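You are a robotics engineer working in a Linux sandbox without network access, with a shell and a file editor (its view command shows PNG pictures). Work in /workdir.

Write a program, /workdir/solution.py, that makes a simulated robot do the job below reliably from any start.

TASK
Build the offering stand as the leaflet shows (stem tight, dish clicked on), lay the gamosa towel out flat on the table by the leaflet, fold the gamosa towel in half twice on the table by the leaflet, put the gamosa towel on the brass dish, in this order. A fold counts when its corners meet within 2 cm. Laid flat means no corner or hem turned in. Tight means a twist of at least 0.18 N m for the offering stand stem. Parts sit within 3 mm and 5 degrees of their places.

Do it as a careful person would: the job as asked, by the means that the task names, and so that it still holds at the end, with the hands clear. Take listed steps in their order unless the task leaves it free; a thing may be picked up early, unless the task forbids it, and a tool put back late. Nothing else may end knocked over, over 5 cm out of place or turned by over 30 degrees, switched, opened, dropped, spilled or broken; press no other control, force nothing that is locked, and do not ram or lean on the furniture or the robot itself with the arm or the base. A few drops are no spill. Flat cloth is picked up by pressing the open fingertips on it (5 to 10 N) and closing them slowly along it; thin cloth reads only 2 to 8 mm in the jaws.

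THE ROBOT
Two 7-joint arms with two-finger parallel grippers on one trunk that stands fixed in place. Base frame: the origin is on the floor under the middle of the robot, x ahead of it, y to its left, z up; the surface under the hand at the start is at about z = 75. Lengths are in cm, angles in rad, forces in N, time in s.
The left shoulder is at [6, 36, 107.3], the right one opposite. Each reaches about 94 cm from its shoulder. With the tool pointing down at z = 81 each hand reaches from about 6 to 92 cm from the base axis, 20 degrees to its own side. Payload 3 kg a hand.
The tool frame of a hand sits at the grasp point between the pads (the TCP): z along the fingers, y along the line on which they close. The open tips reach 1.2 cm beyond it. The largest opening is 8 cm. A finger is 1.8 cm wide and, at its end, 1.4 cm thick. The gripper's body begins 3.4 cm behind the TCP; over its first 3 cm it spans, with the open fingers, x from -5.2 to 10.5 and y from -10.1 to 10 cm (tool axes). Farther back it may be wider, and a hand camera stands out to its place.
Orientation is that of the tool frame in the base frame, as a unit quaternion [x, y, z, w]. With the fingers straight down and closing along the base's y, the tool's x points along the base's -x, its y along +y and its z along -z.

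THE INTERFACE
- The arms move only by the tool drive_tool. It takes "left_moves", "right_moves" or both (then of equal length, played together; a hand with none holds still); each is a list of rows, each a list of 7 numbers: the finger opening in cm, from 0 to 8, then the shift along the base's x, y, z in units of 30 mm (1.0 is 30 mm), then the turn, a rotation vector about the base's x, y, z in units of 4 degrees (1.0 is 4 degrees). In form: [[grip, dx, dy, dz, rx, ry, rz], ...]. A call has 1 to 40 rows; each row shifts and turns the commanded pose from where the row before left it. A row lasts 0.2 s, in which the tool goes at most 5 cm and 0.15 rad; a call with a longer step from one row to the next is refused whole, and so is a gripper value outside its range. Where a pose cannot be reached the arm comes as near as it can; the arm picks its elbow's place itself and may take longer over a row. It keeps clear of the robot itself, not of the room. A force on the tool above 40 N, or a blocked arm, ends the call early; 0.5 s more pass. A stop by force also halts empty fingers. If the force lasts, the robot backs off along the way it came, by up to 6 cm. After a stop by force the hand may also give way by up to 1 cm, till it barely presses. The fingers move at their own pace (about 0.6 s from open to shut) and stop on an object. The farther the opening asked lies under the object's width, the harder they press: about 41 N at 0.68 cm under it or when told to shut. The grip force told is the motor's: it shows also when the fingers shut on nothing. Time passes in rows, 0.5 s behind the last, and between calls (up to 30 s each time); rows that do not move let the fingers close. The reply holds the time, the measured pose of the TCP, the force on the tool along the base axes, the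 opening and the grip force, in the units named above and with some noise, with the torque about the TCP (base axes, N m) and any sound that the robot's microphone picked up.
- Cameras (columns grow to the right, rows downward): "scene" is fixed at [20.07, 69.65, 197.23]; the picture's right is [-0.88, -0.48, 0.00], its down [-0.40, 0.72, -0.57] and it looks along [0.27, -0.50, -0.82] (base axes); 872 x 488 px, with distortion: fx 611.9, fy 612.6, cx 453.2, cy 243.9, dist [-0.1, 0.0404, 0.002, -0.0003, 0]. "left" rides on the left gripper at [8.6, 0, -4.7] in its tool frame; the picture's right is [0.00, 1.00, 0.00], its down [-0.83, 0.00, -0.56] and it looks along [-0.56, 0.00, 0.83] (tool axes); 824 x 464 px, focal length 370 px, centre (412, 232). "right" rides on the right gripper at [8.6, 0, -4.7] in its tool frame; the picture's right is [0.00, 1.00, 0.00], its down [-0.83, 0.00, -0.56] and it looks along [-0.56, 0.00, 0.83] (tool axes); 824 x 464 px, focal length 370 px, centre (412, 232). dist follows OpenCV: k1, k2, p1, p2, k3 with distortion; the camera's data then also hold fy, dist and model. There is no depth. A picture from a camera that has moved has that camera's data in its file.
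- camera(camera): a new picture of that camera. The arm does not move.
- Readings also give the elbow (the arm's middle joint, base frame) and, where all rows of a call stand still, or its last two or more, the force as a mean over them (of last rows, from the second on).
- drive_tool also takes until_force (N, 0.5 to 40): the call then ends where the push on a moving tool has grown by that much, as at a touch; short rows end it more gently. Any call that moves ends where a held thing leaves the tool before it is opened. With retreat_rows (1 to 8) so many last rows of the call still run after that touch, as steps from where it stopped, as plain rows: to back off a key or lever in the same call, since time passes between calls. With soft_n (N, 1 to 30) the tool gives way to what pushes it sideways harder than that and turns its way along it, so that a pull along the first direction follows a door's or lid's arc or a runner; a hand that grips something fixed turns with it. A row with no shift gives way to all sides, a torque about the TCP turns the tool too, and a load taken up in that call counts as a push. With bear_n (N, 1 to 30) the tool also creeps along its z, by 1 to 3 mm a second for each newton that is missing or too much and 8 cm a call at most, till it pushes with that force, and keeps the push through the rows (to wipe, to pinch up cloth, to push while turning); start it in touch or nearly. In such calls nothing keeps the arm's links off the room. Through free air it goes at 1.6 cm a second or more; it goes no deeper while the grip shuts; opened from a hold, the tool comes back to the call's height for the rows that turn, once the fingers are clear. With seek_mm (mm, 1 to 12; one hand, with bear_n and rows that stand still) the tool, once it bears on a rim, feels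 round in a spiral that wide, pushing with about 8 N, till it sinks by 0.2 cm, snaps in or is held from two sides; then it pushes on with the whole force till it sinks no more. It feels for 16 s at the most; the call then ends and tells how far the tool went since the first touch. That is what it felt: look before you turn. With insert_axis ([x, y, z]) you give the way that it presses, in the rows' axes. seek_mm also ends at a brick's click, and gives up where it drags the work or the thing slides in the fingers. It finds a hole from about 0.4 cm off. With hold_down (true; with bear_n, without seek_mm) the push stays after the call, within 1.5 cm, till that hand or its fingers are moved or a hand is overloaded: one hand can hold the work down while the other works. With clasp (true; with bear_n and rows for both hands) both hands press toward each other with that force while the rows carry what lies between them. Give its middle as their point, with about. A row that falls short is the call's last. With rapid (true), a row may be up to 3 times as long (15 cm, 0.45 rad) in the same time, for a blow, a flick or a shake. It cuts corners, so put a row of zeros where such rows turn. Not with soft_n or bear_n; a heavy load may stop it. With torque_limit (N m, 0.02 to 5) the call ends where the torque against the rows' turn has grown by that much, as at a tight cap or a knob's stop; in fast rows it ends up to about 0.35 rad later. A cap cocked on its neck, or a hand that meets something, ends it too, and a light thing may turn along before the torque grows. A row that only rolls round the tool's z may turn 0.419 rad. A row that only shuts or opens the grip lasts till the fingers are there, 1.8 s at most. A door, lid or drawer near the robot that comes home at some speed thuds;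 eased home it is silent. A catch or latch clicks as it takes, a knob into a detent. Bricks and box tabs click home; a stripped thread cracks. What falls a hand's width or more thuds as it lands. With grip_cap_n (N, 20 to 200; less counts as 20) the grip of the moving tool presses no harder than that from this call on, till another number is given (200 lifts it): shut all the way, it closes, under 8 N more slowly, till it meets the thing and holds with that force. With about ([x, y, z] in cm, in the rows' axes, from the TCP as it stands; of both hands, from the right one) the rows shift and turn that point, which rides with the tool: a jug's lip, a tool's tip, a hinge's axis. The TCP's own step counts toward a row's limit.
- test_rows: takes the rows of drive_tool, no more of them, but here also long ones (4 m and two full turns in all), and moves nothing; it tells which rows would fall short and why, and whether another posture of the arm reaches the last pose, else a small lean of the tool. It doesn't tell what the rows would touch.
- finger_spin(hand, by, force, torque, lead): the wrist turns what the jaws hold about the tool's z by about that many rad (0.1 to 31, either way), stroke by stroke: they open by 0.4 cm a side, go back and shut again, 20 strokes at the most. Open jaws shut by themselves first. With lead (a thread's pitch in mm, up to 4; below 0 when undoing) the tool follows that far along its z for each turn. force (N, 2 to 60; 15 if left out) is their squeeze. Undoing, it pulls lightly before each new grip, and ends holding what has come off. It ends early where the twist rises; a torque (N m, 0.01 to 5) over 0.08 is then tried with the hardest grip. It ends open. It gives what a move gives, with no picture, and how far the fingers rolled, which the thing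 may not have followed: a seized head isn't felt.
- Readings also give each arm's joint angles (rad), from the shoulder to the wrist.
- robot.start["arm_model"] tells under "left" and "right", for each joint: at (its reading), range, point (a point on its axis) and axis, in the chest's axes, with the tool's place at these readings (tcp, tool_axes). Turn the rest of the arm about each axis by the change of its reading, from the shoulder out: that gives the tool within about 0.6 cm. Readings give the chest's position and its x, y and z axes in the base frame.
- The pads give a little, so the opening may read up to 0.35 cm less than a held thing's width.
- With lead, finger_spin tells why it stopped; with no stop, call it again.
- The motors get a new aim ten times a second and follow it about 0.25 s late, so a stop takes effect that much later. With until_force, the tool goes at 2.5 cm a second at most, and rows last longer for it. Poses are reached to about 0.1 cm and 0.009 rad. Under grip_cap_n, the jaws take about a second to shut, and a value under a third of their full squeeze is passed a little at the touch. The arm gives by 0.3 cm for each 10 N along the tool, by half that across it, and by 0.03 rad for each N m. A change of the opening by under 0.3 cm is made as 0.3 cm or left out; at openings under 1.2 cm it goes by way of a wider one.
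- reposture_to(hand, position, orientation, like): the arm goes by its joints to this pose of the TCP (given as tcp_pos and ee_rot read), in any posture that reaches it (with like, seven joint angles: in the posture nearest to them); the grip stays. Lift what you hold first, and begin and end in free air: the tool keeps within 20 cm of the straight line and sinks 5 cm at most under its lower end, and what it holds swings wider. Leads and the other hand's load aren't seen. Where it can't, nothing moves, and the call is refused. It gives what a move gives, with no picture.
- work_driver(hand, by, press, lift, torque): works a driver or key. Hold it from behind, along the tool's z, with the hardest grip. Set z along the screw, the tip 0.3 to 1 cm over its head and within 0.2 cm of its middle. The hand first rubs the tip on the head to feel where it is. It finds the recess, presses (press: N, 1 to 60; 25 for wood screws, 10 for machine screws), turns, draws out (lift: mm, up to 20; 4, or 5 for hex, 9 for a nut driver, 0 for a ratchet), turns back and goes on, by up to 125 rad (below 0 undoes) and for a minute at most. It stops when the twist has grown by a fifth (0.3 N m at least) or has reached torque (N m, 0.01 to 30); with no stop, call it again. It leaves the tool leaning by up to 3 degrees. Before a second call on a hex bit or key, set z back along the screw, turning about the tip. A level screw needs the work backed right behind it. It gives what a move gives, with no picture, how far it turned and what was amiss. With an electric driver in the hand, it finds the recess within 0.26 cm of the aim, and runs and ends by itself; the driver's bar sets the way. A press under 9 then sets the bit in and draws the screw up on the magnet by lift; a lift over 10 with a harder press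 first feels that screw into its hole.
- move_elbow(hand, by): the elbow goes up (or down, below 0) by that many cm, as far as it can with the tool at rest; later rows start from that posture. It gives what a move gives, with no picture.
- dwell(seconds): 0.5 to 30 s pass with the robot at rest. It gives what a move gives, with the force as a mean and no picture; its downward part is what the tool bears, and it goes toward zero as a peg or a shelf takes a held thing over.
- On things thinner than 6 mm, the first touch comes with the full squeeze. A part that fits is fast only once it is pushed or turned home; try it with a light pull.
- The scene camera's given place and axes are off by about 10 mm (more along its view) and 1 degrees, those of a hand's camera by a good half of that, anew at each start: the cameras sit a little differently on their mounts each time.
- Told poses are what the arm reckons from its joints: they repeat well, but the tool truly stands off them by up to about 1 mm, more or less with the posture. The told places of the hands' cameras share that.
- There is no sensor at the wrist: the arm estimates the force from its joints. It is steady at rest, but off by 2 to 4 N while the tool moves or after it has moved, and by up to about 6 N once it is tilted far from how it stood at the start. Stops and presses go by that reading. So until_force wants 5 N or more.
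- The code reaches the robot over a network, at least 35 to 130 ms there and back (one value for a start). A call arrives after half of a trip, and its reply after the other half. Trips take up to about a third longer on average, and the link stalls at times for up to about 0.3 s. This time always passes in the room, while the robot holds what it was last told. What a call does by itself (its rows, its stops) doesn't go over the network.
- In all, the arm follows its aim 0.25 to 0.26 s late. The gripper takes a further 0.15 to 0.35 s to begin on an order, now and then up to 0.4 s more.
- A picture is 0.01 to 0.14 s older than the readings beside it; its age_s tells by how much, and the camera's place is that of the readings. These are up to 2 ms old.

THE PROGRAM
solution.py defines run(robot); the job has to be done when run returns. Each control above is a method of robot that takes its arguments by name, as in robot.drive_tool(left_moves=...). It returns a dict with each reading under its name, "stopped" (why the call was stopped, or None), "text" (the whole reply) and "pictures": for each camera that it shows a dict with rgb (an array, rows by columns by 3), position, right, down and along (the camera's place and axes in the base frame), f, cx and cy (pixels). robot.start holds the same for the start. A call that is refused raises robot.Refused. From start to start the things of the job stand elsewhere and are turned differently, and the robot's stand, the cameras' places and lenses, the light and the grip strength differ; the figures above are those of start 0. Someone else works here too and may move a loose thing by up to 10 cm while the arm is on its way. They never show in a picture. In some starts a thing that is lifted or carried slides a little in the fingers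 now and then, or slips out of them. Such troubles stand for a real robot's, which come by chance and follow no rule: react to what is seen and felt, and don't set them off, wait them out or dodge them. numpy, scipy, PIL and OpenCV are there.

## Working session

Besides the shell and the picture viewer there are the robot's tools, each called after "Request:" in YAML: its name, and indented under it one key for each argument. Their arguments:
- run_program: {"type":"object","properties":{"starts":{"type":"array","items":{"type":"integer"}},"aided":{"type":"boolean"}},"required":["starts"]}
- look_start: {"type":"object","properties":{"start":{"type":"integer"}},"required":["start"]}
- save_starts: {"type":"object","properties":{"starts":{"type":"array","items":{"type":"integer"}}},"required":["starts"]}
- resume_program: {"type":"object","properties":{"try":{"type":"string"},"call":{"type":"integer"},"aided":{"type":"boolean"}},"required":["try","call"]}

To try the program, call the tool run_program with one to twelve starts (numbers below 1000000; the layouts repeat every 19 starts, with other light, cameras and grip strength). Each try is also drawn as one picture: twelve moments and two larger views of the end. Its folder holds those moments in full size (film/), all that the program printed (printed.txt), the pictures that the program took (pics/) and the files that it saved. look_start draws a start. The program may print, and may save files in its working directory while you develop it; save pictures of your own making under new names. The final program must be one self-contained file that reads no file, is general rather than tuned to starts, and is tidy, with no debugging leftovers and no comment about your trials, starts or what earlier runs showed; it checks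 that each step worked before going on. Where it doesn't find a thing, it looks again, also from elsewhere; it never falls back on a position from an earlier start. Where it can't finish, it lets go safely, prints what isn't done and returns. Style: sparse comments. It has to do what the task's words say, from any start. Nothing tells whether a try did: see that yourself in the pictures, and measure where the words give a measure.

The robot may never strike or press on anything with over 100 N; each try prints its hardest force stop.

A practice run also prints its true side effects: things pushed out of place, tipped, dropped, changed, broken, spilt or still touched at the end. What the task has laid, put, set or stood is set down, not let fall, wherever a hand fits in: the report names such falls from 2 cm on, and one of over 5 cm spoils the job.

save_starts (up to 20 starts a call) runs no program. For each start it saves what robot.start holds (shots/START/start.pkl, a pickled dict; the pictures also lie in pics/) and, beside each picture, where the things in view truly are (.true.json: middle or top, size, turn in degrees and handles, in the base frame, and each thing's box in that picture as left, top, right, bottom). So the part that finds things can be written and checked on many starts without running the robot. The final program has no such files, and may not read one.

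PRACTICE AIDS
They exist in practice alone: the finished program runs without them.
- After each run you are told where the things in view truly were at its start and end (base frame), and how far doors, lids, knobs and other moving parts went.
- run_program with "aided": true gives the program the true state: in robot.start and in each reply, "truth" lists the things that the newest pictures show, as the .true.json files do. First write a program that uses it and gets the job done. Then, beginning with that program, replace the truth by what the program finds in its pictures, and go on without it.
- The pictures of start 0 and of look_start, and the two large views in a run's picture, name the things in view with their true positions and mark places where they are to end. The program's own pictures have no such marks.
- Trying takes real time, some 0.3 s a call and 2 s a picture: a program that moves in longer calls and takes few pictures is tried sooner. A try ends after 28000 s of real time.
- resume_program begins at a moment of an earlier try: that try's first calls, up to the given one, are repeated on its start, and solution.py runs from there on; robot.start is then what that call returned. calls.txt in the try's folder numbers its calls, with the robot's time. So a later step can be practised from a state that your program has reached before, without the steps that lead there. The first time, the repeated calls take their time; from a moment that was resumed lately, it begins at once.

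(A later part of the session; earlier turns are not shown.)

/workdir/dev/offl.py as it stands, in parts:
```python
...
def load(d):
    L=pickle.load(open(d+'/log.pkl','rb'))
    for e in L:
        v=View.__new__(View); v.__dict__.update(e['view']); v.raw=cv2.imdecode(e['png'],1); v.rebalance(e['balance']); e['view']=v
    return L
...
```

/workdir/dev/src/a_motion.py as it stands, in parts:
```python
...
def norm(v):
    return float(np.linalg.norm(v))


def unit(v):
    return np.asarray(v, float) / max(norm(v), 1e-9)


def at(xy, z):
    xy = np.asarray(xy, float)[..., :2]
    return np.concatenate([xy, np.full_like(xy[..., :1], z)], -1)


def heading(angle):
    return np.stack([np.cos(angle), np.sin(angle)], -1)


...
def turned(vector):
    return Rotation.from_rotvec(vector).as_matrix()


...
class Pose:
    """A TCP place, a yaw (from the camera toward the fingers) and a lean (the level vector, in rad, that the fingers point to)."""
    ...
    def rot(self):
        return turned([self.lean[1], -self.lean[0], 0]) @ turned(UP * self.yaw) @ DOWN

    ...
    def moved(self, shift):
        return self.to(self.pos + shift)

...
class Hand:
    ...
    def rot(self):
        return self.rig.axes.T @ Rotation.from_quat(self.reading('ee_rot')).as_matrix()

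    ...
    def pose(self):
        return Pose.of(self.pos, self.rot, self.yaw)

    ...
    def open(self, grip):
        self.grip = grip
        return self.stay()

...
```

Request:
run_program:
  starts: [0,1,5,7,8,9]
  aided: true

```text
start 0: the program ran to its end; ended at 212 s after 143 calls; force stops 0; side effects: xo stem on the floor; xo towel on the floor; picture: runs/126_start0/film.png
truly, at the start (base frame, cm): offering stand foot middle [77.1, -29.2, 80.3], turned -91.0 degrees; petal ring middle [59.9, -17.0, 75.6], turned -21.0 degrees; silver collar middle [61.4, -27.8, 76.0], turned -9.0 degrees; offering stand stem middle [60.2, -37.5, 77.4], turned -160.0 degrees; brass dish middle [74.0, -4.0, 76.7], turned -90.0 degrees; gamosa towel middle [67.5, 26.8, 76.9], its own corners [[61.2, 30.7, 76.1], [61.1, 17.8, 78.3], [70.0, 12.1, 76.1], [73.4, 31.9, 75.1]], 28% lying open; table by the leaflet top [74.5, 0.0, 75.0], turned -90.0 degrees; brass dish top [74.0, -4.0, 76.5], turned -90.0 degrees
truly, at the end (base frame, cm): offering stand foot middle [78.8, -39.3, 80.3], turned -64.0 degrees; petal ring middle [57.1, -23.4, 75.6], turned -38.0 degrees; silver collar middle [57.6, -38.8, 76.0], turned -19.0 degrees; offering stand stem middle [37.2, -5.1, 2.4], turned -2.0 degrees; brass dish middle [65.1, -22.7, 76.8], turned -64.0 degrees; gamosa towel middle [58.3, 47.5, 1.0], its own corners [[65.1, 62.5, 0.1], [73.7, 44.4, 0.1], [49.4, 47.7, 0.5], [42.8, 52.6, 0.1]], 43% lying open; table by the leaflet top [74.5, 0.0, 75.0], turned -90.0 degrees; brass dish top [65.1, -22.7, 76.5], turned -64.0 degrees
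[52.  0.] 
 dish 2.4 withdraw/smooth 
ACROSS need 12: >16/>16 l(-15,31,115) r(-21,-23,124) leans ['6o', '>16', '>16'] Lup >16/>16 l(-15,31,115) r(-21,-23,124) Rup >16/>16 l(-15,31,115) r(-24,-19,125) Ldn >16/>16 (-14,38,111) Ldn >16/>16 (-14,40,108) Lfwd 6o/6o Lside >16/>16 
SCOOP need 8: 14o/14o l(-21,37,128) r(-20,-23,122) leans ['>16', '>16'] Lup 14o/14o ['>16', '>16'] l(-22,34,129) r(-20,-23,122) Rup 14o/14o ['>16', '>16'] l(-22,34,129) r(-28,-16,126) 
 dish -1.1 offer/DRY 
 dish -1.2 offer/DRY

start 1: the program ran to its end; ended at 201 s after 145 calls; force stops 0; side effects: none; picture: runs/126_start1/film.png
truly, at the start (base frame, cm): offering stand foot middle [70.2, -34.2, 80.3], turned -90.0 degrees; petal ring middle [55.2, -24.2, 75.6], turned 9.0 degrees; silver collar middle [54.6, -32.8, 76.0], turned -16.0 degrees; offering stand stem middle [54.6, -42.1, 77.4], turned -167.0 degrees; brass dish middle [69.0, -9.0, 76.7], turned -90.0 degrees; gamosa towel middle [62.5, 21.8, 76.9], its own corners [[56.2, 25.7, 76.1], [56.1, 12.8, 78.3], [65.0, 7.1, 76.1], [68.4, 26.9, 75.1]], 28% lying open; table by the leaflet top [69.5, -5.0, 75.0], turned -90.0 degrees; brass dish top [69.0, -9.0, 76.5], turned -90.0 degrees
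truly, at the end (base frame, cm): offering stand foot middle [69.9, -42.3, 80.3], turned -74.0 degrees; petal ring middle [49.5, -31.3, 75.6], turned -24.0 degrees; silver collar middle [53.2, -35.1, 76.0], turned -29.0 degrees; offering stand stem middle [54.6, -42.1, 77.4], turned -167.0 degrees; brass dish middle [64.2, -20.8, 76.7], turned -110.0 degrees; gamosa towel middle [53.2, 33.5, 76.7], its own corners [[48.4, 31.6, 75.4], [50.0, 28.2, 75.1], [58.8, 25.8, 75.1], [56.0, 38.5, 75.1]], 20% lying open; table by the leaflet top [69.5, -5.0, 75.0], turned -90.0 degrees; brass dish top [64.2, -20.8, 76.5], turned -110.0 degrees
[48. -4.] 
 dish 2.4 withdraw/smooth 
ACROSS need 12: >16/>16 l(-11,35,119) r(-19,-20,128) leans ['8o', '>16', '>16'] Lup >16/>16 l(-12,32,119) r(-19,-20,128) Rup >16/>16 l(-12,32,119) r(-19,-20,128) Ldn >16/>16 (-10,41,115) Ldn >16/>16 (-9,45,111) Lfwd 8o/8o Lside >16/>16 
SCOOP need 8: 15o/15o l(-18,41,130) r(-40,-3,124) leans ['>16', '>16'] Lup 15o/15o ['>16', '>16'] l(-18,37,130) r(-40,-3,124) Rup 15o/15o ['>16', '>16'] l(-18,37,130) r(-30,-9,128) 
 ! sling/fold_along ['l(25,18,78)', 'r(26,3,78)'] [('left', 'meet the other arm; short by 0.6')] l(-10,49,109) r(-18,-10,113) 
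 dish -1.1 offer/DRY 
 dish -1.0 offer/DRY

start 5: the program ran to its end; ended at 210 s after 146 calls; force stops 2, the hardest at 46 N; side effects: xo towel on the floor; picture: runs/126_start5/film.png
truly, at the start (base frame, cm): offering stand foot middle [61.0, -40.0, 80.3], turned -91.0 degrees; petal ring middle [43.4, -27.0, 75.6], turned 20.0 degrees; silver collar middle [43.2, -37.3, 76.0], turned -3.0 degrees; offering stand stem middle [45.6, -47.0, 77.5], turned -105.0 degrees; brass dish middle [59.0, -14.0, 76.7], turned -90.0 degrees; gamosa towel middle [52.5, 16.8, 76.9], its own corners [[46.3, 20.7, 76.1], [46.1, 7.8, 78.3], [55.0, 2.0, 76.1], [58.4, 21.8, 75.1]], 28% lying open; table by the leaflet top [59.5, -10.0, 75.0], turned -90.0 degrees; brass dish top [59.0, -14.0, 76.5], turned -90.0 degrees; offering stand leaflet middle [85.0, -10.0, 88.3], turned -90.0 degrees
truly, at the end (base frame, cm): offering stand foot middle [61.0, -40.4, 80.3], turned -91.0 degrees; silver collar middle [43.2, -37.3, 76.0], turned -3.0 degrees; offering stand stem middle [45.6, -47.0, 77.5], turned -105.0 degrees; brass dish middle [53.5, -19.7, 76.7], turned -47.0 degrees; gamosa towel middle [42.7, 39.4, 0.8], its own corners [[48.7, 57.3, 0.1], [41.1, 38.4, 2.5], [36.0, 42.2, 0.9], [26.6, 43.6, 0.1]], 50% lying open; table by the leaflet top [59.5, -10.0, 75.0], turned -90.0 degrees; brass dish top [53.5, -19.7, 76.5], turned -47.0 degrees
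[ 38. -10.] 
 ! touch/drag ['r(6,-1,78)'] the arm met something l(-14,44,135) r(-13,-21,134) 
 dish 2.3 withdraw/smooth 
ACROSS need 12: >16/>16 l(-4,39,124) r(-10,-20,131) leans ['15o', '>16', '>16'] Lup >16/>16 l(-6,36,125) r(-10,-20,131) Rup >16/>16 l(-6,36,125) r(-11,-18,131) Ldn >16/>16 (-2,45,121) Ldn >16/>16 (-1,50,117) Lfwd >16/>16 Lside >16/>16 
SCOOP need 8: 15o/15o l(-11,42,133) r(-41,-0,124) leans ['>16', '>16'] Lup 15o/15o ['>16', '>16'] l(-11,42,133) r(-41,-0,124) Rup 15o/15o ['>16', '>16'] l(-11,41,133) r(-28,-5,131) 
 dish -1.1 offer/DRY 
 dish -1.1 offer/DRY

start 7: the program ran to its end; ended at 200 s after 143 calls; force stops 4, the hardest at 45 N; side effects: xo towel on the floor; mango pickle was pushed out of place; table salt was pushed out of place; picture: runs/126_start7/film.png
truly, at the start (base frame, cm): offering stand foot middle [54.1, -35.2, 80.3], turned -89.0 degrees; petal ring middle [42.4, -23.0, 75.6], turned 6.0 degrees; silver collar middle [40.3, -33.6, 76.0], turned 2.0 degrees; offering stand stem middle [36.5, -42.3, 77.4], turned -161.0 degrees; brass dish middle [54.0, -9.0, 76.7], turned -90.0 degrees; gamosa towel middle [47.5, 21.8, 76.9], its own corners [[41.3, 25.7, 76.1], [41.1, 12.8, 78.3], [50.0, 7.0, 76.1], [53.4, 26.8, 75.1]], 28% lying open; table by the leaflet top [54.5, -5.0, 75.0], turned -90.0 degrees; brass dish top [54.0, -9.0, 76.5], turned -90.0 degrees; offering stand leaflet middle [80.0, -5.0, 88.3], turned -90.0 degrees
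truly, at the end (base frame, cm): petal ring middle [42.4, -23.0, 75.6], turned 6.0 degrees; brass dish middle [53.5, -2.9, 76.7], turned -75.0 degrees; gamosa towel middle [41.4, 48.3, 1.3], its own corners [[51.9, 48.8, 2.1], [40.5, 45.4, 3.1], [30.5, 49.0, 0.1], [31.8, 46.1, 1.7]], 30% lying open; table by the leaflet top [54.5, -5.0, 75.0], turned -90.0 degrees; brass dish top [53.5, -2.9, 76.5], turned -75.0 degrees
[32. -5.] 
 dish 2.3 withdraw/smooth 
 ! pinch/fold_across ['r(6,7,80)'] the arm met something l(-2,38,128) r(-6,-23,132) 
ACROSS need 12: >16/>16 l(-2,38,128) r(-6,-23,132) leans ['>16', '>16', '>16'] Lup >16/>16 l(-3,35,129) r(-6,-23,132) Rup >16/>16 l(-3,35,129) r(-11,-18,133) Ldn >16/>16 (1,45,125) Ldn >16/>16 (2,50,121) Lfwd 9o/9o Lside >16/>16 
 ! touch/drag ['l(20,13,78)'] the arm met something l(-4,35,130) r(-37,-28,138) 
SCOOP need 8: 15o/15o l(-9,37,135) r(-40,-6,124) leans ['>16', '>16'] Lup 15o/15o ['>16', '>16'] l(-9,37,135) r(-40,-6,124) Rup 15o/15o ['>16', '>16'] l(-9,37,135) r(-22,-10,132) 
 ! touch/push_out ['l(20,5,78)'] the arm met something l(-19,13,123) r(-37,-28,138) 
 ! offer ['r(2,9,86)'] [('right', "meet the robot's body; short by 1.8")] l(-37,38,138) r(-52,-12,102) 
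 dish -1.1 offer/DRY 
 ! offer ['r(3,7,87)'] [('right', "meet the robot's body; short by 2.9")] l(-37,38,138) r(-51,-11,101) 
 ! offer/DRY ['r(3,5,95)'] [('right', "meet the robot's body; short by 0.8")] l(-37,38,138) r(-52,-11,103) 
 ! gaze/folded ['r(3,5,95)'] [('right', "meet the robot's body; short by 1.8")] l(-37,38,138) r(-52,-11,103)

start 8: the program ran to its end; ended at 202 s after 143 calls; force stops 0; side effects: xo towel on the floor; picture: runs/126_start8/film.png
truly, at the start (base frame, cm): offering stand foot middle [53.9, -29.9, 80.3], turned -87.0 degrees; petal ring middle [39.5, -19.8, 75.6], turned 3.0 degrees; silver collar middle [40.3, -27.2, 76.0], turned -9.0 degrees; offering stand stem middle [39.0, -37.1, 77.4], turned -150.0 degrees; brass dish middle [54.0, -4.0, 76.7], turned -90.0 degrees; gamosa towel middle [47.5, 26.8, 76.9], its own corners [[41.3, 30.7, 76.1], [41.1, 17.8, 78.3], [50.0, 12.0, 76.1], [53.4, 31.8, 75.1]], 28% lying open; table by the leaflet top [54.5, 0.0, 75.0], turned -90.0 degrees; brass dish top [54.0, -4.0, 76.5], turned -90.0 degrees; offering stand leaflet middle [80.0, 0.0, 88.3], turned -90.0 degrees
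truly, at the end (base frame, cm): offering stand foot middle [53.8, -42.7, 80.3], turned -56.0 degrees; petal ring middle [39.5, -19.9, 75.6], turned 2.0 degrees; silver collar middle [35.2, -34.5, 76.0], turned -10.0 degrees; offering stand stem middle [38.8, -39.6, 77.4], turned -133.0 degrees; brass dish middle [47.9, -22.0, 76.8], turned -85.0 degrees; gamosa towel middle [34.0, 53.8, 0.9], its own corners [[48.8, 64.6, 1.0], [41.8, 37.3, 0.5], [28.6, 53.2, 0.2], [26.2, 68.2, 0.1]], 50% lying open; table by the leaflet top [54.5, 0.0, 75.0], turned -90.0 degrees; brass dish top [47.9, -22.0, 76.5], turned -85.0 degrees
[32.  0.] 
 dish 2.3 withdraw/smooth 
ACROSS need 12: >16/>16 l(-2,34,129) r(-6,-24,130) leans ['>16', '>16', '>16'] Lup >16/>16 l(-3,31,129) r(-6,-24,130) Rup >16/>16 l(-3,31,129) r(-8,-23,130) Ldn >16/>16 (-0,41,125) Ldn >16/>16 (0,47,122) Lfwd 12o/12o Lside >16/>16 
SCOOP need 8: 15o/15o l(-9,35,135) r(-40,-10,122) leans ['>16', '>16'] Lup 15o/15o ['>16', '>16'] l(-9,35,135) r(-40,-10,122) Rup 15o/15o ['>16', '>16'] l(-9,35,135) r(-25,-13,129) 
 ! clamp/offer ['r(-3,5,77)'] [('right', "meet the robot's body; short by 2.4")] l(-37,32,138) r(-44,-12,120) 
 dish -1.1 offer/DRY 
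 dish -1.1 offer/DRY

start 9: the program ran to its end; ended at 220 s after 145 calls; force stops 6, the hardest at 90 N; side effects: xo towel on the floor; xo dish is still touched; picture: runs/126_start9/film.png
truly, at the start (base frame, cm): offering stand foot middle [50.0, -35.5, 80.3], turned -90.0 degrees; petal ring middle [35.0, -22.3, 75.6], turned 8.0 degrees; silver collar middle [35.6, -31.8, 76.0], turned -3.0 degrees; offering stand stem middle [31.3, -43.0, 77.4], turned -171.0 degrees; brass dish middle [49.0, -9.0, 76.7], turned -90.0 degrees; gamosa towel middle [42.5, 21.8, 76.9], its own corners [[36.2, 25.7, 76.1], [36.1, 12.8, 78.3], [45.0, 7.1, 76.1], [48.4, 26.8, 75.1]], 28% lying open; table by the leaflet top [49.5, -5.0, 75.0], turned -90.0 degrees; brass dish top [49.0, -9.0, 76.5], turned -90.0 degrees; offering stand leaflet middle [75.0, -5.0, 88.3], turned -90.0 degrees
truly, at the end (base frame, cm): offering stand foot middle [49.8, -40.4, 80.3], turned -81.0 degrees; petal ring middle [35.0, -22.3, 75.6], turned 8.0 degrees; silver collar middle [35.6, -31.8, 76.0], turned -3.0 degrees; offering stand stem middle [31.3, -43.0, 77.4], turned -171.0 degrees; brass dish middle [29.8, -0.2, 78.9], turned -137.0 degrees; gamosa towel middle [30.9, 49.3, 1.1], its own corners [[25.9, 50.5, 2.0], [44.2, 45.7, 2.0], [22.3, 47.7, 2.0], [13.5, 54.1, 0.1]], 43% lying open; table by the leaflet top [49.5, -5.0, 75.0], turned -90.0 degrees; brass dish top [29.9, -0.2, 78.7], turned -137.0 degrees
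[28. -4.] 
 dish 0.7 withdraw/smooth 
 ! pinch/fold_across ['r(10,6,78)'] the arm met something l(3,37,129) r(-0,-24,131) 
ACROSS need 12: >16/>16 l(3,37,129) r(-0,-24,131) leans ['>16', '>16', '>16'] Lup >16/>16 l(2,34,129) r(-0,-24,131) Rup >16/>16 l(2,34,129) r(-4,-19,132) Ldn >16/>16 (5,44,126) Ldn >16/>16 (6,50,121) Lfwd 11o/11o Lside >16/>16 
 ! touch/drag ['l(24,13,78)'] the arm met something l(1,36,130) r(-31,-28,138) 
 ! drag/draw_out ['l(21,9,78)'] the arm met something l(1,35,130) r(-31,-28,138) 
 ! scoop/take_hem ['l(19,17,78)'] the arm met something l(-3,35,133) r(-36,-7,123) 
SCOOP need 8: 15o/15o l(-3,35,133) r(-36,-7,123) leans ['>16', '>16'] Lup 15o/15o ['>16', '>16'] l(-3,35,133) r(-36,-7,123) Rup 15o/15o ['>16', '>16'] l(-3,35,133) r(-22,-8,130) 
 ! sling/fold_along ['l(25,18,78)', 'r(25,3,78)'] the arm met something l(4,48,126) r(6,-29,125) 
 ! clamp/offer ['r(-2,4,79)'] [('right', "meet the robot's body; short by 1.1")] l(-31,37,138) r(-48,-14,115) 
 dish -1.1 offer/DRY 
 dish -1.2 offer/DRY
```

```bash
cd /workdir/runs; ls -d 124_*; for d in 124_*; do echo "== $d"; grep -n "!call" $d/printed.txt | cut -c1-330; done
```

```text
124_start152
124_start153
124_start154
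124_start155
124_start156
124_start157
124_start159
124_start160
124_start161
124_start163
124_start165
124_start167
== 124_start152
2:  !call 32 it slipped out of the fingers [('r', [11.7, -21.9, 88.0], 0.0)] []
6:  !call 294 it slipped out of the fingers [('r', [21.0, 14.6, 78.7], 0.0)] []
9:  !call 340 a pose was out of reach [('r', [6.0, 10.9, 81.5], 4.39)] ['right hand out of reach, approached as far as the arm can: row 1 (row 1: the arm would meet the other arm; short by 0.8 cm and 0.0 rad)']
12:  !call 370 a pose was out of reach [('r', [6.1, 12.1, 81.1], 4.39)] ['right hand out of reach, approached as far as the arm can: row 2 (row 2: the arm would meet the other arm; short by 1.7 cm and 0.0 rad)']
15:  !call 399 a pose was out of reach [('r', [6.1, 12.8, 80.9], 4.39)] ['right hand out of reach, approached as far as the arm can: row 2 (row 2: the arm would meet the other arm; short by 1.1 cm and 0.0 rad)']
18:  !call 414 a pose was out of reach [('r', [6.1, 9.7, 89.5], 6.0)] ['right hand out of reach, approached as far as the arm can: row 2 (row 2: the arm would meet the other arm; short by 3.3 cm and 0.0 rad)']
23:  !call 582 a pose was out of reach [('r', [6.8, 10.1, 81.6], 4.39)] ['right hand out of reach, approached as far as the arm can: row 1 (row 1: the arm would meet the other arm; short by 0.9 cm and 0.0 rad)']
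26:  !call 612 a pose was out of reach [('r', [6.8, 11.2, 81.2], 4.39)] ['right hand out of reach, approached as far as the arm can: row 2 (row 2: the arm would meet the other arm; short by 1.8 cm and 0.0 rad)']
== 124_start153
2:  !call 224 it slipped out of the fingers [('r', [13.4, 16.8, 77.5], 0.06)] []
5:  !call 287 it slipped out of the fingers [('r', [3.5, 1.5, 78.3], 0.0)] []
== 124_start154
== 124_start155
2:  !call 30 it slipped out of the fingers [('r', [5.3, -17.9, 84.5], 0.0)] []
5:  !call 60 it slipped out of the fingers [('r', [5.2, -17.8, 84.6], 0.0)] []
9:  !call 315 a pose was out of reach [('r', [6.3, 11.2, 81.6], 4.36)] ['right hand out of reach, approached as far as the arm can: row 1 (row 1: the arm would meet the other arm; short by 1.1 cm and 0.0 rad)']
12:  !call 343 a pose was out of reach [('r', [6.4, 12.2, 81.2], 4.36)] ['right hand out of reach, approached as far as the arm can: row 2 (row 2: the arm would meet the other arm; short by 2.1 cm and 0.0 rad)']
15:  !call 373 a pose was out of reach [('r', [6.5, 12.0, 81.2], 4.36)] ['right hand out of reach, approached as far as the arm can: row 2 (row 2: the arm would meet the other arm; short by 2.2 cm and 0.0 rad)']
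18:  !call 403 a pose was out of reach [('r', [6.4, 12.4, 81.2], 4.36)] ['right hand out of reach, approached as far as the arm can: row 2 (row 2: the arm would meet the other arm; short by 1.9 cm and 0.0 rad)']
21:  !call 431 a pose was out of reach [('r', [6.7, 11.0, 81.5], 4.36)] ['right hand out of reach, approached as far as the arm can: row 1 (row 1: the arm would meet the other arm; short by 0.8 cm and 0.0 rad)']
== 124_start156
== 124_start157
2:  !call 166 it slipped out of the fingers [('r', [7.0, 3.1, 83.2], 0.0)] []
== 124_start159
5:  !call 285 a pose was out of reach [('l', [5.9, 19.3, 77.3], 4.5)] ['left hand out of reach, approached as far as the arm can: row 4 (row 4: the arm would meet the other arm; short by 0.3 cm and 0.0 rad)']
18:  !call 599 a pose was out of reach [('r', [1.5, 11.1, 84.8], 0.38)] ["right hand out of reach, approached as far as the arm can: row 7 (row 7: the arm would meet the robot's body; short by 1.5 cm and 0.052 rad)"]
21:  !call 601 a pose was out of reach [('r', [1.5, 11.1, 84.8], 0.38)] ["right hand out of reach, approached as far as the arm can: row 1 (row 1: the arm would meet the robot's body; short by 1.8 cm and 0.122 rad)"]
26:  !call 825 the arm met something [('l', [13.0, 32.0, 76.2], 4.38), ('r', [13.0, 3.9, 76.2], 4.34)] []
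== 124_start160
3:  !call 252 the arm met something [('r', [5.5, -2.0, 78.5], 0.0)] []
8:  !call 303 a pose was out of reach [('l', [6.3, 18.8, 77.2], 4.5)] ['left hand out of reach, approached as far as the arm can: row 5 (row 5: the arm would meet the other arm; short by 0.3 cm and 0.0 rad)']
14:  !call 433 the arm met something [('r', [13.6, -3.1, 92.5], 0.34)] []
17:  !call 434 the arm met something [('l', [15.0, 39.0, 85.5], 0.24), ('r', [13.9, -2.7, 84.2], 0.34)] []
== 124_start161
5:  !call 306 a pose was out of reach [('l', [11.9, 12.9, 76.5], 4.5)] ['left hand out of reach, approached as far as the arm can: row 7 (row 7: the arm would meet the other arm; short by 0.3 cm and 0.0 rad)']
15:  !call 433 a pose was out of reach [('r', [17.7, 10.4, 103.0], 7.96)] ['right hand out of reach, approached as far as the arm can: row 13 (row 13: the arm would meet the other arm; short by 0.7 cm and 0.017 rad)']
19:  !call 463 a pose was out of reach [('r', [17.9, 16.2, 101.7], 7.96)] ['right hand out of reach, approached as far as the arm can: row 15 (row 15: the arm would meet the other arm; short by 2.5 cm and 0.035 rad)']
== 124_start163
13:  !call 564 a pose was out of reach [('r', [14.8, 8.9, 102.5], 8.01)] ['right hand out of reach, approached as far as the arm can: row 3 (row 3: the arm would meet the other arm; short by 1.4 cm and 0.105 rad)']
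15:  !call 604 a pose was out of reach [('r', [14.1, 8.3, 103.2], 7.96)] ['right hand out of reach, approached as far as the arm can: row 2 (row 2: the arm would meet the other arm; short by 0.9 cm and 0.07 rad)']
17:  !call 643 a pose was out of reach [('r', [15.0, 9.3, 101.8], 8.01)] ['right hand out of reach, approached as far as the arm can: row 3 (row 3: the arm would meet the other arm; short by 1.1 cm and 0.087 rad)']
== 124_start165
2:  !call 52 it slipped out of the fingers [('r', [5.2, -28.5, 86.7], 0.0)] []
6:  !call 285 it slipped out of the fingers [('r', [14.9, 16.7, 78.2], 0.1)] []
8:  !call 321 the arm met something [('l', [13.1, 32.0, 76.5], 4.44), ('r', [12.9, 4.1, 76.2], 4.42)] []
16:  !call 549 a pose was out of reach [('l', [6.7, 18.8, 76.4], 2.21)] ["left hand out of reach, approached as far as the arm can: row 1 (row 1: the arm would meet the robot's body; short by 0.2 cm and 0.0 rad)"]
18:  !call 554 a pose was out of reach [('l', [8.9, 17.5, 91.1], 0.6), ('r', [1.8, 4.3, 90.2], 0.27)] ['right hand out of reach, approached as far as the arm can: row 10 (row 10: the arm would meet the other arm; short by 1.0 cm and 0.052 rad)']
21:  !call 555 a pose was out of reach [('l', [10.2, 17.5, 90.0], 0.6), ('r', [2.9, 4.4, 89.4], 0.27)] ['right hand out of reach, approached as far as the arm can: row 1 (row 1: the arm would meet the other arm; short by 0.4 cm and 0.035 rad)']
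23:  !call 614 the arm met something [('l', [12.9, 32.0, 76.2], 4.41), ('r', [12.8, 4.0, 76.2], 4.41)] []
== 124_start167
5:  !call 306 the arm met something [('r', [10.1, 13.3, 80.9], 4.41)] ['right hand out of reach, approached as far as the arm can: row 3 (row 3: joint 1, 2 at its end (1 is at the shoulder); short by 0.7 cm and 0.0 rad)']
8:  !call 307 a pose was out of reach [('r', [10.1, 13.2, 81.1], 6.0)] ['right hand out of reach, approached as far as the arm can: row 1 (row 1: the arm would meet the other arm; short by 1.5 cm and 0.0 rad)']
10:  !call 321 a pose was out of reach [('r', [10.1, 13.2, 81.1], 6.0)] ['right hand out of reach, approached as far as the arm can: row 1 (row 1: the arm would meet the other arm; short by 3.9 cm and 0.0 rad)']
```

```bash
cd /workdir/runs/124_start152; ls; sed -n 330,342p calls.txt | cut -c1-700; cat printed.txt | cut -c1-400 | head -14; cat /workdir/dev/src/c_survey.py; grep -n "def persist" -A16 /workdir/dev/src/*.py
```

```text
calls.txt
film
film.png
log.pkl
pics
printed.txt
solution.py
330 533.8 s drive_tool
331 533.8 s camera
332 537.0 s drive_tool
333 540.6 s drive_tool
334 540.7 s camera
335 542.9 s drive_tool
336 545.6 s drive_tool
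337 547.0 s drive_tool
338 547.8 s drive_tool
339 550.1 s drive_tool
340 552.1 s drive_tool
341 553.3 s drive_tool
342 553.4 s test_rows

  !call 32 it slipped out of the fingers [('r', [11.7, -21.9, 88.0], 0.0)] []
Could not put the petal ring on the rod: it slipped out of the fingers.
Could not put the silver collar on the rod: the silver collar was not between the fingers.
STATE 246 {'dish': [25.12, -29.86]} real 412 cpu 19 drive_ 165/318s camera 50/49s repost 4/9s test_r 27/9s robot 367 <18.0,11.8R0.7> <17.6,12.5R0.5 9.0,17.5L0.4> p0.24 <> p0.29 TO <18.8,5.4L0.8> curl17.8,12.1:1.0 <> curl17.7,12.1:1.0 p0.00 <> curl18.3,11.8:1.0 
  !call 294 it slipped out of the fingers [('r', [21.0, 14.6, 78.7], 0.0)] []
p0.00 <> curl19.8,11.7:1.0 p0.19 
 W329 08 lay 28.6,-4.5,75.1 30.3,37.1,75.3 4.2,38.3,75.5 1.9,-2.6,75.1 1.0 75.9  <30.6,37.4L0.9 4.2,38.7R0.9 2.2,-2.8L0.9 28.8,-4.6R0.9> 
  !call 340 a pose was out of reach [('r', [6.0, 10.9, 81.5], 4.39)] ['right hand out of reach, approached as far as the arm can: row 1 (row 1: the arm would meet the other arm; short by 0.8 cm and 0.0 rad)']
Starting over with the towel: a pose was out of reach.
<30.6,37.4L0.9 4.2,38.7R0.9 2.2,-2.8L0.9 28.5,-4.5R0.8> 
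  !call 370 a pose was out of reach [('r', [6.1, 12.1, 81.1], 4.39)] ['right hand out of reach, approached as far as the arm can: row 2 (row 2: the arm would meet the other arm; short by 1.7 cm and 0.0 rad)']
Starting over with the towel: a pose was out of reach.
<4.2,38.5R0.9 28.8,-4.6R0.9 30.7,37.2L0.9 2.2,-2.6L0.9> 


def survey(rig):
    """Looks round with both hands, calibrates their cameras and takes the table's frame."""
    views = {hand: [] for hand in rig.hands}
    for x, y, z, yaw, tilt in ((42, 22, 116, 35, 30), (32, 22, 125, 0, 20), (52, 22, 122, 0, 8),
                               (48, 42, 118, -50, 30), (62, 38, 120, -95, 20)):
        rig.move({hand: [viewpoint(np.array([x, y * hand.side, z]), rad(yaw) * hand.side, rad(tilt))] for hand in rig.hands})
        for hand in rig.hands:
            views[hand].append(hand.look())
    for hand in rig.hands:
        calibrate(hand, views[hand])
    views = views[rig.left] + views[rig.right]
    origin, yaw, score = find_table(views)
    if score < 0.6:
        raise Trouble('the table was not found')
    rig.adopt_frame(origin, yaw)
    for view in views:
        view.eye, view.axes = rig.local(view.eye), rig.axes.T @ view.axes
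    return views


def overhead(hand, place, height, yaw=None, tilt=rad(10)):
    """Brings the camera straight over a place, at a yaw near the given one, and takes a picture."""
    easy = hand.easy_yaw(place)
    wanted = hand.pose.yaw if yaw is None else yaw
    poses = [viewpoint(at(place, TABLE + height), option, tilt) for option in easy + np.radians(np.arange(-135, 136, 15))]
    poses.sort(key=lambda pose: abs(pose.yaw - wanted) + max(hand.stretch(pose) - 66, 34 - hand.stretch(pose), 0))
    for pose in poses[:8]:
        way = hand.way_to(hand.reaching(pose), pose.pos[2])
        if hand.can(*way):
            hand.move(*way)
            return hand.look()
    raise Trouble('no viewpoint is in reach')
/workdir/dev/src/e_stand.py:3:def persist(what, step, recover, tries=4):
/workdir/dev/src/e_stand.py-4-    trouble = None
/workdir/dev/src/e_stand.py-5-    for _ in range(tries):
/workdir/dev/src/e_stand.py-6-        try:
/workdir/dev/src/e_stand.py-7-            if trouble:
/workdir/dev/src/e_stand.py-8-                recover()
/workdir/dev/src/e_stand.py-9-            return step()
/workdir/dev/src/e_stand.py-10-        except Trouble as error:
/workdir/dev/src/e_stand.py-11-            trouble = error
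/workdir/dev/src/e_stand.py-12-            print(f'Could not {what}: {trouble}.')
/workdir/dev/src/e_stand.py-13-    with suppress(Trouble):
/workdir/dev/src/e_stand.py-14-        recover()
/workdir/dev/src/e_stand.py-15-    raise Stuck(what)
/workdir/dev/src/e_stand.py-16-
/workdir/dev/src/e_stand.py-17-
/workdir/dev/src/e_stand.py-18-def hand_points(pose, grip):
/workdir/dev/src/e_stand.py-19-    """Points on the outside of the fingers, the gripper and its camera."""
```

```bash
cd /workdir; python3 - <<'E'
import pickle, numpy as np
np.set_printoptions(precision=2, suppress=True)
s=pickle.load(open('shots/0/start.pkl','rb'))
m=s['arm_model']
for k in ('right',):
    for kk,v in m[k].items():
        if isinstance(v,list) and isinstance(v[0],dict):
            for j in v: print(j)
        else: print(kk,v)
print([k for k in m])
E
cat dev/t_j.py | head -40
```

```text
at [0.07592, 0.01204, 0.03595, 1.99037, -0.0007, 1.13918, 0.11205]
range [[-2.86234, 2.86234], [-1.72788, 1.72788], [-2.86234, 2.86234], [0.10472, 3.03687], [-2.86234, 2.86234], [-0.57596, 3.12414], [-3.64774, 2.07694]]
point [[6.0, -36.0, 0.0], [6.0, -36.0, 0.0], [6.38, -35.97, 31.6], [14.58, -35.05, 31.5], [52.67, -30.76, 22.92], [52.67, -30.76, 22.92], [61.41, -29.78, 12.22]]
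axis [[0.0, 0.0, 1.0], [-0.0759, 0.9971, 0.0], [0.0121, 0.0009, 0.9999], [-0.1118, 0.9937, 0.0004], [0.9025, 0.1017, -0.4184], [-0.1121, 0.9937, -0.0002], [0.0, -0.0002, -1.0]]
slides [False, False, False, False, False, False, False]
tcp [61.41, -29.78, 2.22]
tool_axes [[-1.0, -0.0003, 0.0], [-0.0003, 1.0, -0.0002], [0.0, -0.0002, -1.0]]
['left', 'right']
exec(open('offl.py').read())
import sys
rows=[]
for r in sys.argv[1:]:
    L=load(sorted(glob.glob('../runs/%s_*'%r))[0])
    for h in ('left','right'):
        ims=[cv2.resize(u8(e['view'].rgb)[190:464,242:582],None,fx=.8,fy=.8,interpolation=cv2.INTER_AREA) for e in L if e['hand']==h][:7]
        ims+=[np.zeros_like(ims[0])]*(7-len(ims)); rows+=ims
mont(rows,7)
```

```bash
cd /workdir/dev; cat > ik.py <<'E'
import pickle
exec(open('src/a_motion.py').read())
np.set_printoptions(precision=2, suppress=True, linewidth=200)
AM = pickle.load(open('../shots/0/start.pkl','rb'))['arm_model']
def fk(q, side='right'):
    m = AM[side]; R = np.eye(3); t = np.array([0,0,107.3]); pts = []
    for p, a, d in zip(m['point'], m['axis'], np.array(q) - m['at']):
        p = np.array(p); pts.append(R @ p + t); Q = turned(unit(a) * d); t = t + R @ (p - Q @ p); R = R @ Q
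    return R @ m['tcp'] + t, R @ np.array(m['tool_axes']).T, np.array(pts)
def ik(pose, like, fix=None, side='right'):
    lo, hi = np.array(AM[side]['range']).T
    def f(q):
        p, R, _ = fk(q, side)
        return np.r_[p - pose.pos, 20 * Rotation.from_matrix(R @ pose.rot.T).as_rotvec(), .01 * (q - like), [] if fix is None else [20 * (q[fix[0]] - fix[1])]]
    r = least_squares(f, np.clip(like, lo + .01, hi - .01), bounds=(lo, hi))
    return r.x, norm(r.fun[:6])
def clamp_pose(x0, y, p, back=0):
    u = Pose((x0 - 1.2, y, 74.7), rad(p + 90), heading(rad(p)) * rad(44)); return u.moved(at(-back * heading(rad(p)), 0))
E
cat > t_ik.py <<'E'
exec(open('ik.py').read())
for x0, y, p in ((52.5, 5, 45), (52.5,5,60), (42.5,5,60), (37.5,15,60), (32.5, 5, 45), (32.5, 0, 62), (27.5, 0, 68)):
    print('x0', x0, 'y', y, 'p', p)
    P = clamp_pose(x0, y, p, 3.2); seen = []
    for q1 in np.arange(-.6, 2.3, .3):
        for q5 in (-1.5, 0, 1.5):
            q, e = ik(P, np.array([q1, .7, 1 - q1, 2.2, q5, 0, -.8 - q5]), (0, q1))
            if e < .05 and all(norm(q - s) > .2 for s in seen):
                seen.append(q); pts = fk(q)[2]; print('  ', q, 'elbow', pts[3].round(), 'wrist', pts[4].round())
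E
python3 t_ik.py
```

```text
x0 52.5 y 5 p 45
   [-0.6   1.45  1.08  2.17 -2.63  0.71 -0.2 ] elbow [ 36. -48. 107.] wrist [ 44. -14.  88.]
   [-0.3   1.05  0.87  2.1  -2.7   0.49  0.31] elbow [ 37. -39. 118.] wrist [ 46. -12.  91.]
   [-0.    0.83  0.63  2.06 -2.84  0.38  0.75] elbow [ 34. -31. 124.] wrist [46. -9. 94.]
   [ 1.8   1.08 -0.92  2.14  2.64  0.62 -3.45] elbow [  5.  -5. 118.] wrist [34. -0. 91.]
   [ 2.1   1.53 -1.11  2.21  2.65  0.86 -2.96] elbow [ -4.  -5. 105.] wrist [32. -2. 89.]
x0 52.5 y 5 p 60
   [-0.6   1.44  1.03  2.07 -2.5   0.42 -0.52] elbow [ 36. -48. 107.] wrist [ 48. -17.  87.]
   [-0.3   1.08  0.83  1.98 -2.81  0.21  0.19] elbow [ 37. -39. 117.] wrist [ 51. -14.  91.]
   [ 1.8   1.15 -1.    2.2   2.51  0.92 -3.53] elbow [  6.  -5. 116.] wrist [37. -4. 92.]
   [ 2.1   1.7  -1.18  2.26  2.72  1.21 -3.08] elbow [ -3.  -5. 100.] wrist [35. -6. 89.]
x0 42.5 y 5 p 60
   [-0.6   1.34  1.02  2.32 -2.72  0.57 -0.2 ] elbow [ 36. -48. 110.] wrist [ 39. -16.  88.]
   [ 2.1   1.11 -1.01  2.41  2.67  0.89 -3.51] elbow [ -3.  -6. 117.] wrist [27. -4. 92.]
x0 37.5 y 15 p 60
   [-0.3   1.38  1.06  2.23 -2.66  0.73 -0.08] elbow [ 39. -39. 109.] wrist [35. -5. 89.]
   [ 0.    1.    0.86  2.17 -2.72  0.54  0.4 ] elbow [ 35. -30. 120.] wrist [36. -2. 92.]
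   [ 0.3   0.79  0.62  2.13 -2.84  0.44  0.8 ] elbow [ 31. -23. 125.] wrist [35.  1. 94.]
   [ 2.1   1.03 -0.89  2.18  2.69  0.58 -3.51] elbow [ -3.  -7. 119.] wrist [22.  6. 92.]
x0 32.5 y 5 p 45
   [-0.6   1.52  1.03  2.63 -2.84  1.17  0.03] elbow [ 36. -48. 105.] wrist [ 25. -14.  90.]
   [-0.3   1.06  1.01  2.59 -2.73  0.99  0.47] elbow [ 36. -38. 119.] wrist [ 26. -11.  92.]
   [ 0.    0.75  0.85  2.55 -2.7   0.83  0.81] elbow [ 32. -30. 127.] wrist [26. -8. 94.]
   [ 0.3   0.59  0.64  2.52 -2.71  0.73  1.04] elbow [ 27. -24. 130.] wrist [26. -7. 95.]
   [ 0.6   0.51  0.39  2.51 -2.73  0.66  1.23] elbow [ 22. -21. 131.] wrist [25. -5. 95.]
   [ 0.9   0.47  0.14  2.49 -2.76  0.61  1.39] elbow [ 19. -18. 132.] wrist [24. -4. 96.]
   [ 1.2   0.47 -0.11  2.48 -2.81  0.57  1.55] elbow [ 15. -16. 132.] wrist [23. -3. 96.]
   [ 1.5   0.51 -0.36  2.46 -2.86  0.52  1.74] elbow [ 10. -14. 131.] wrist [22. -2. 96.]
x0 32.5 y 0 p 62
x0 27.5 y 0 p 68
```

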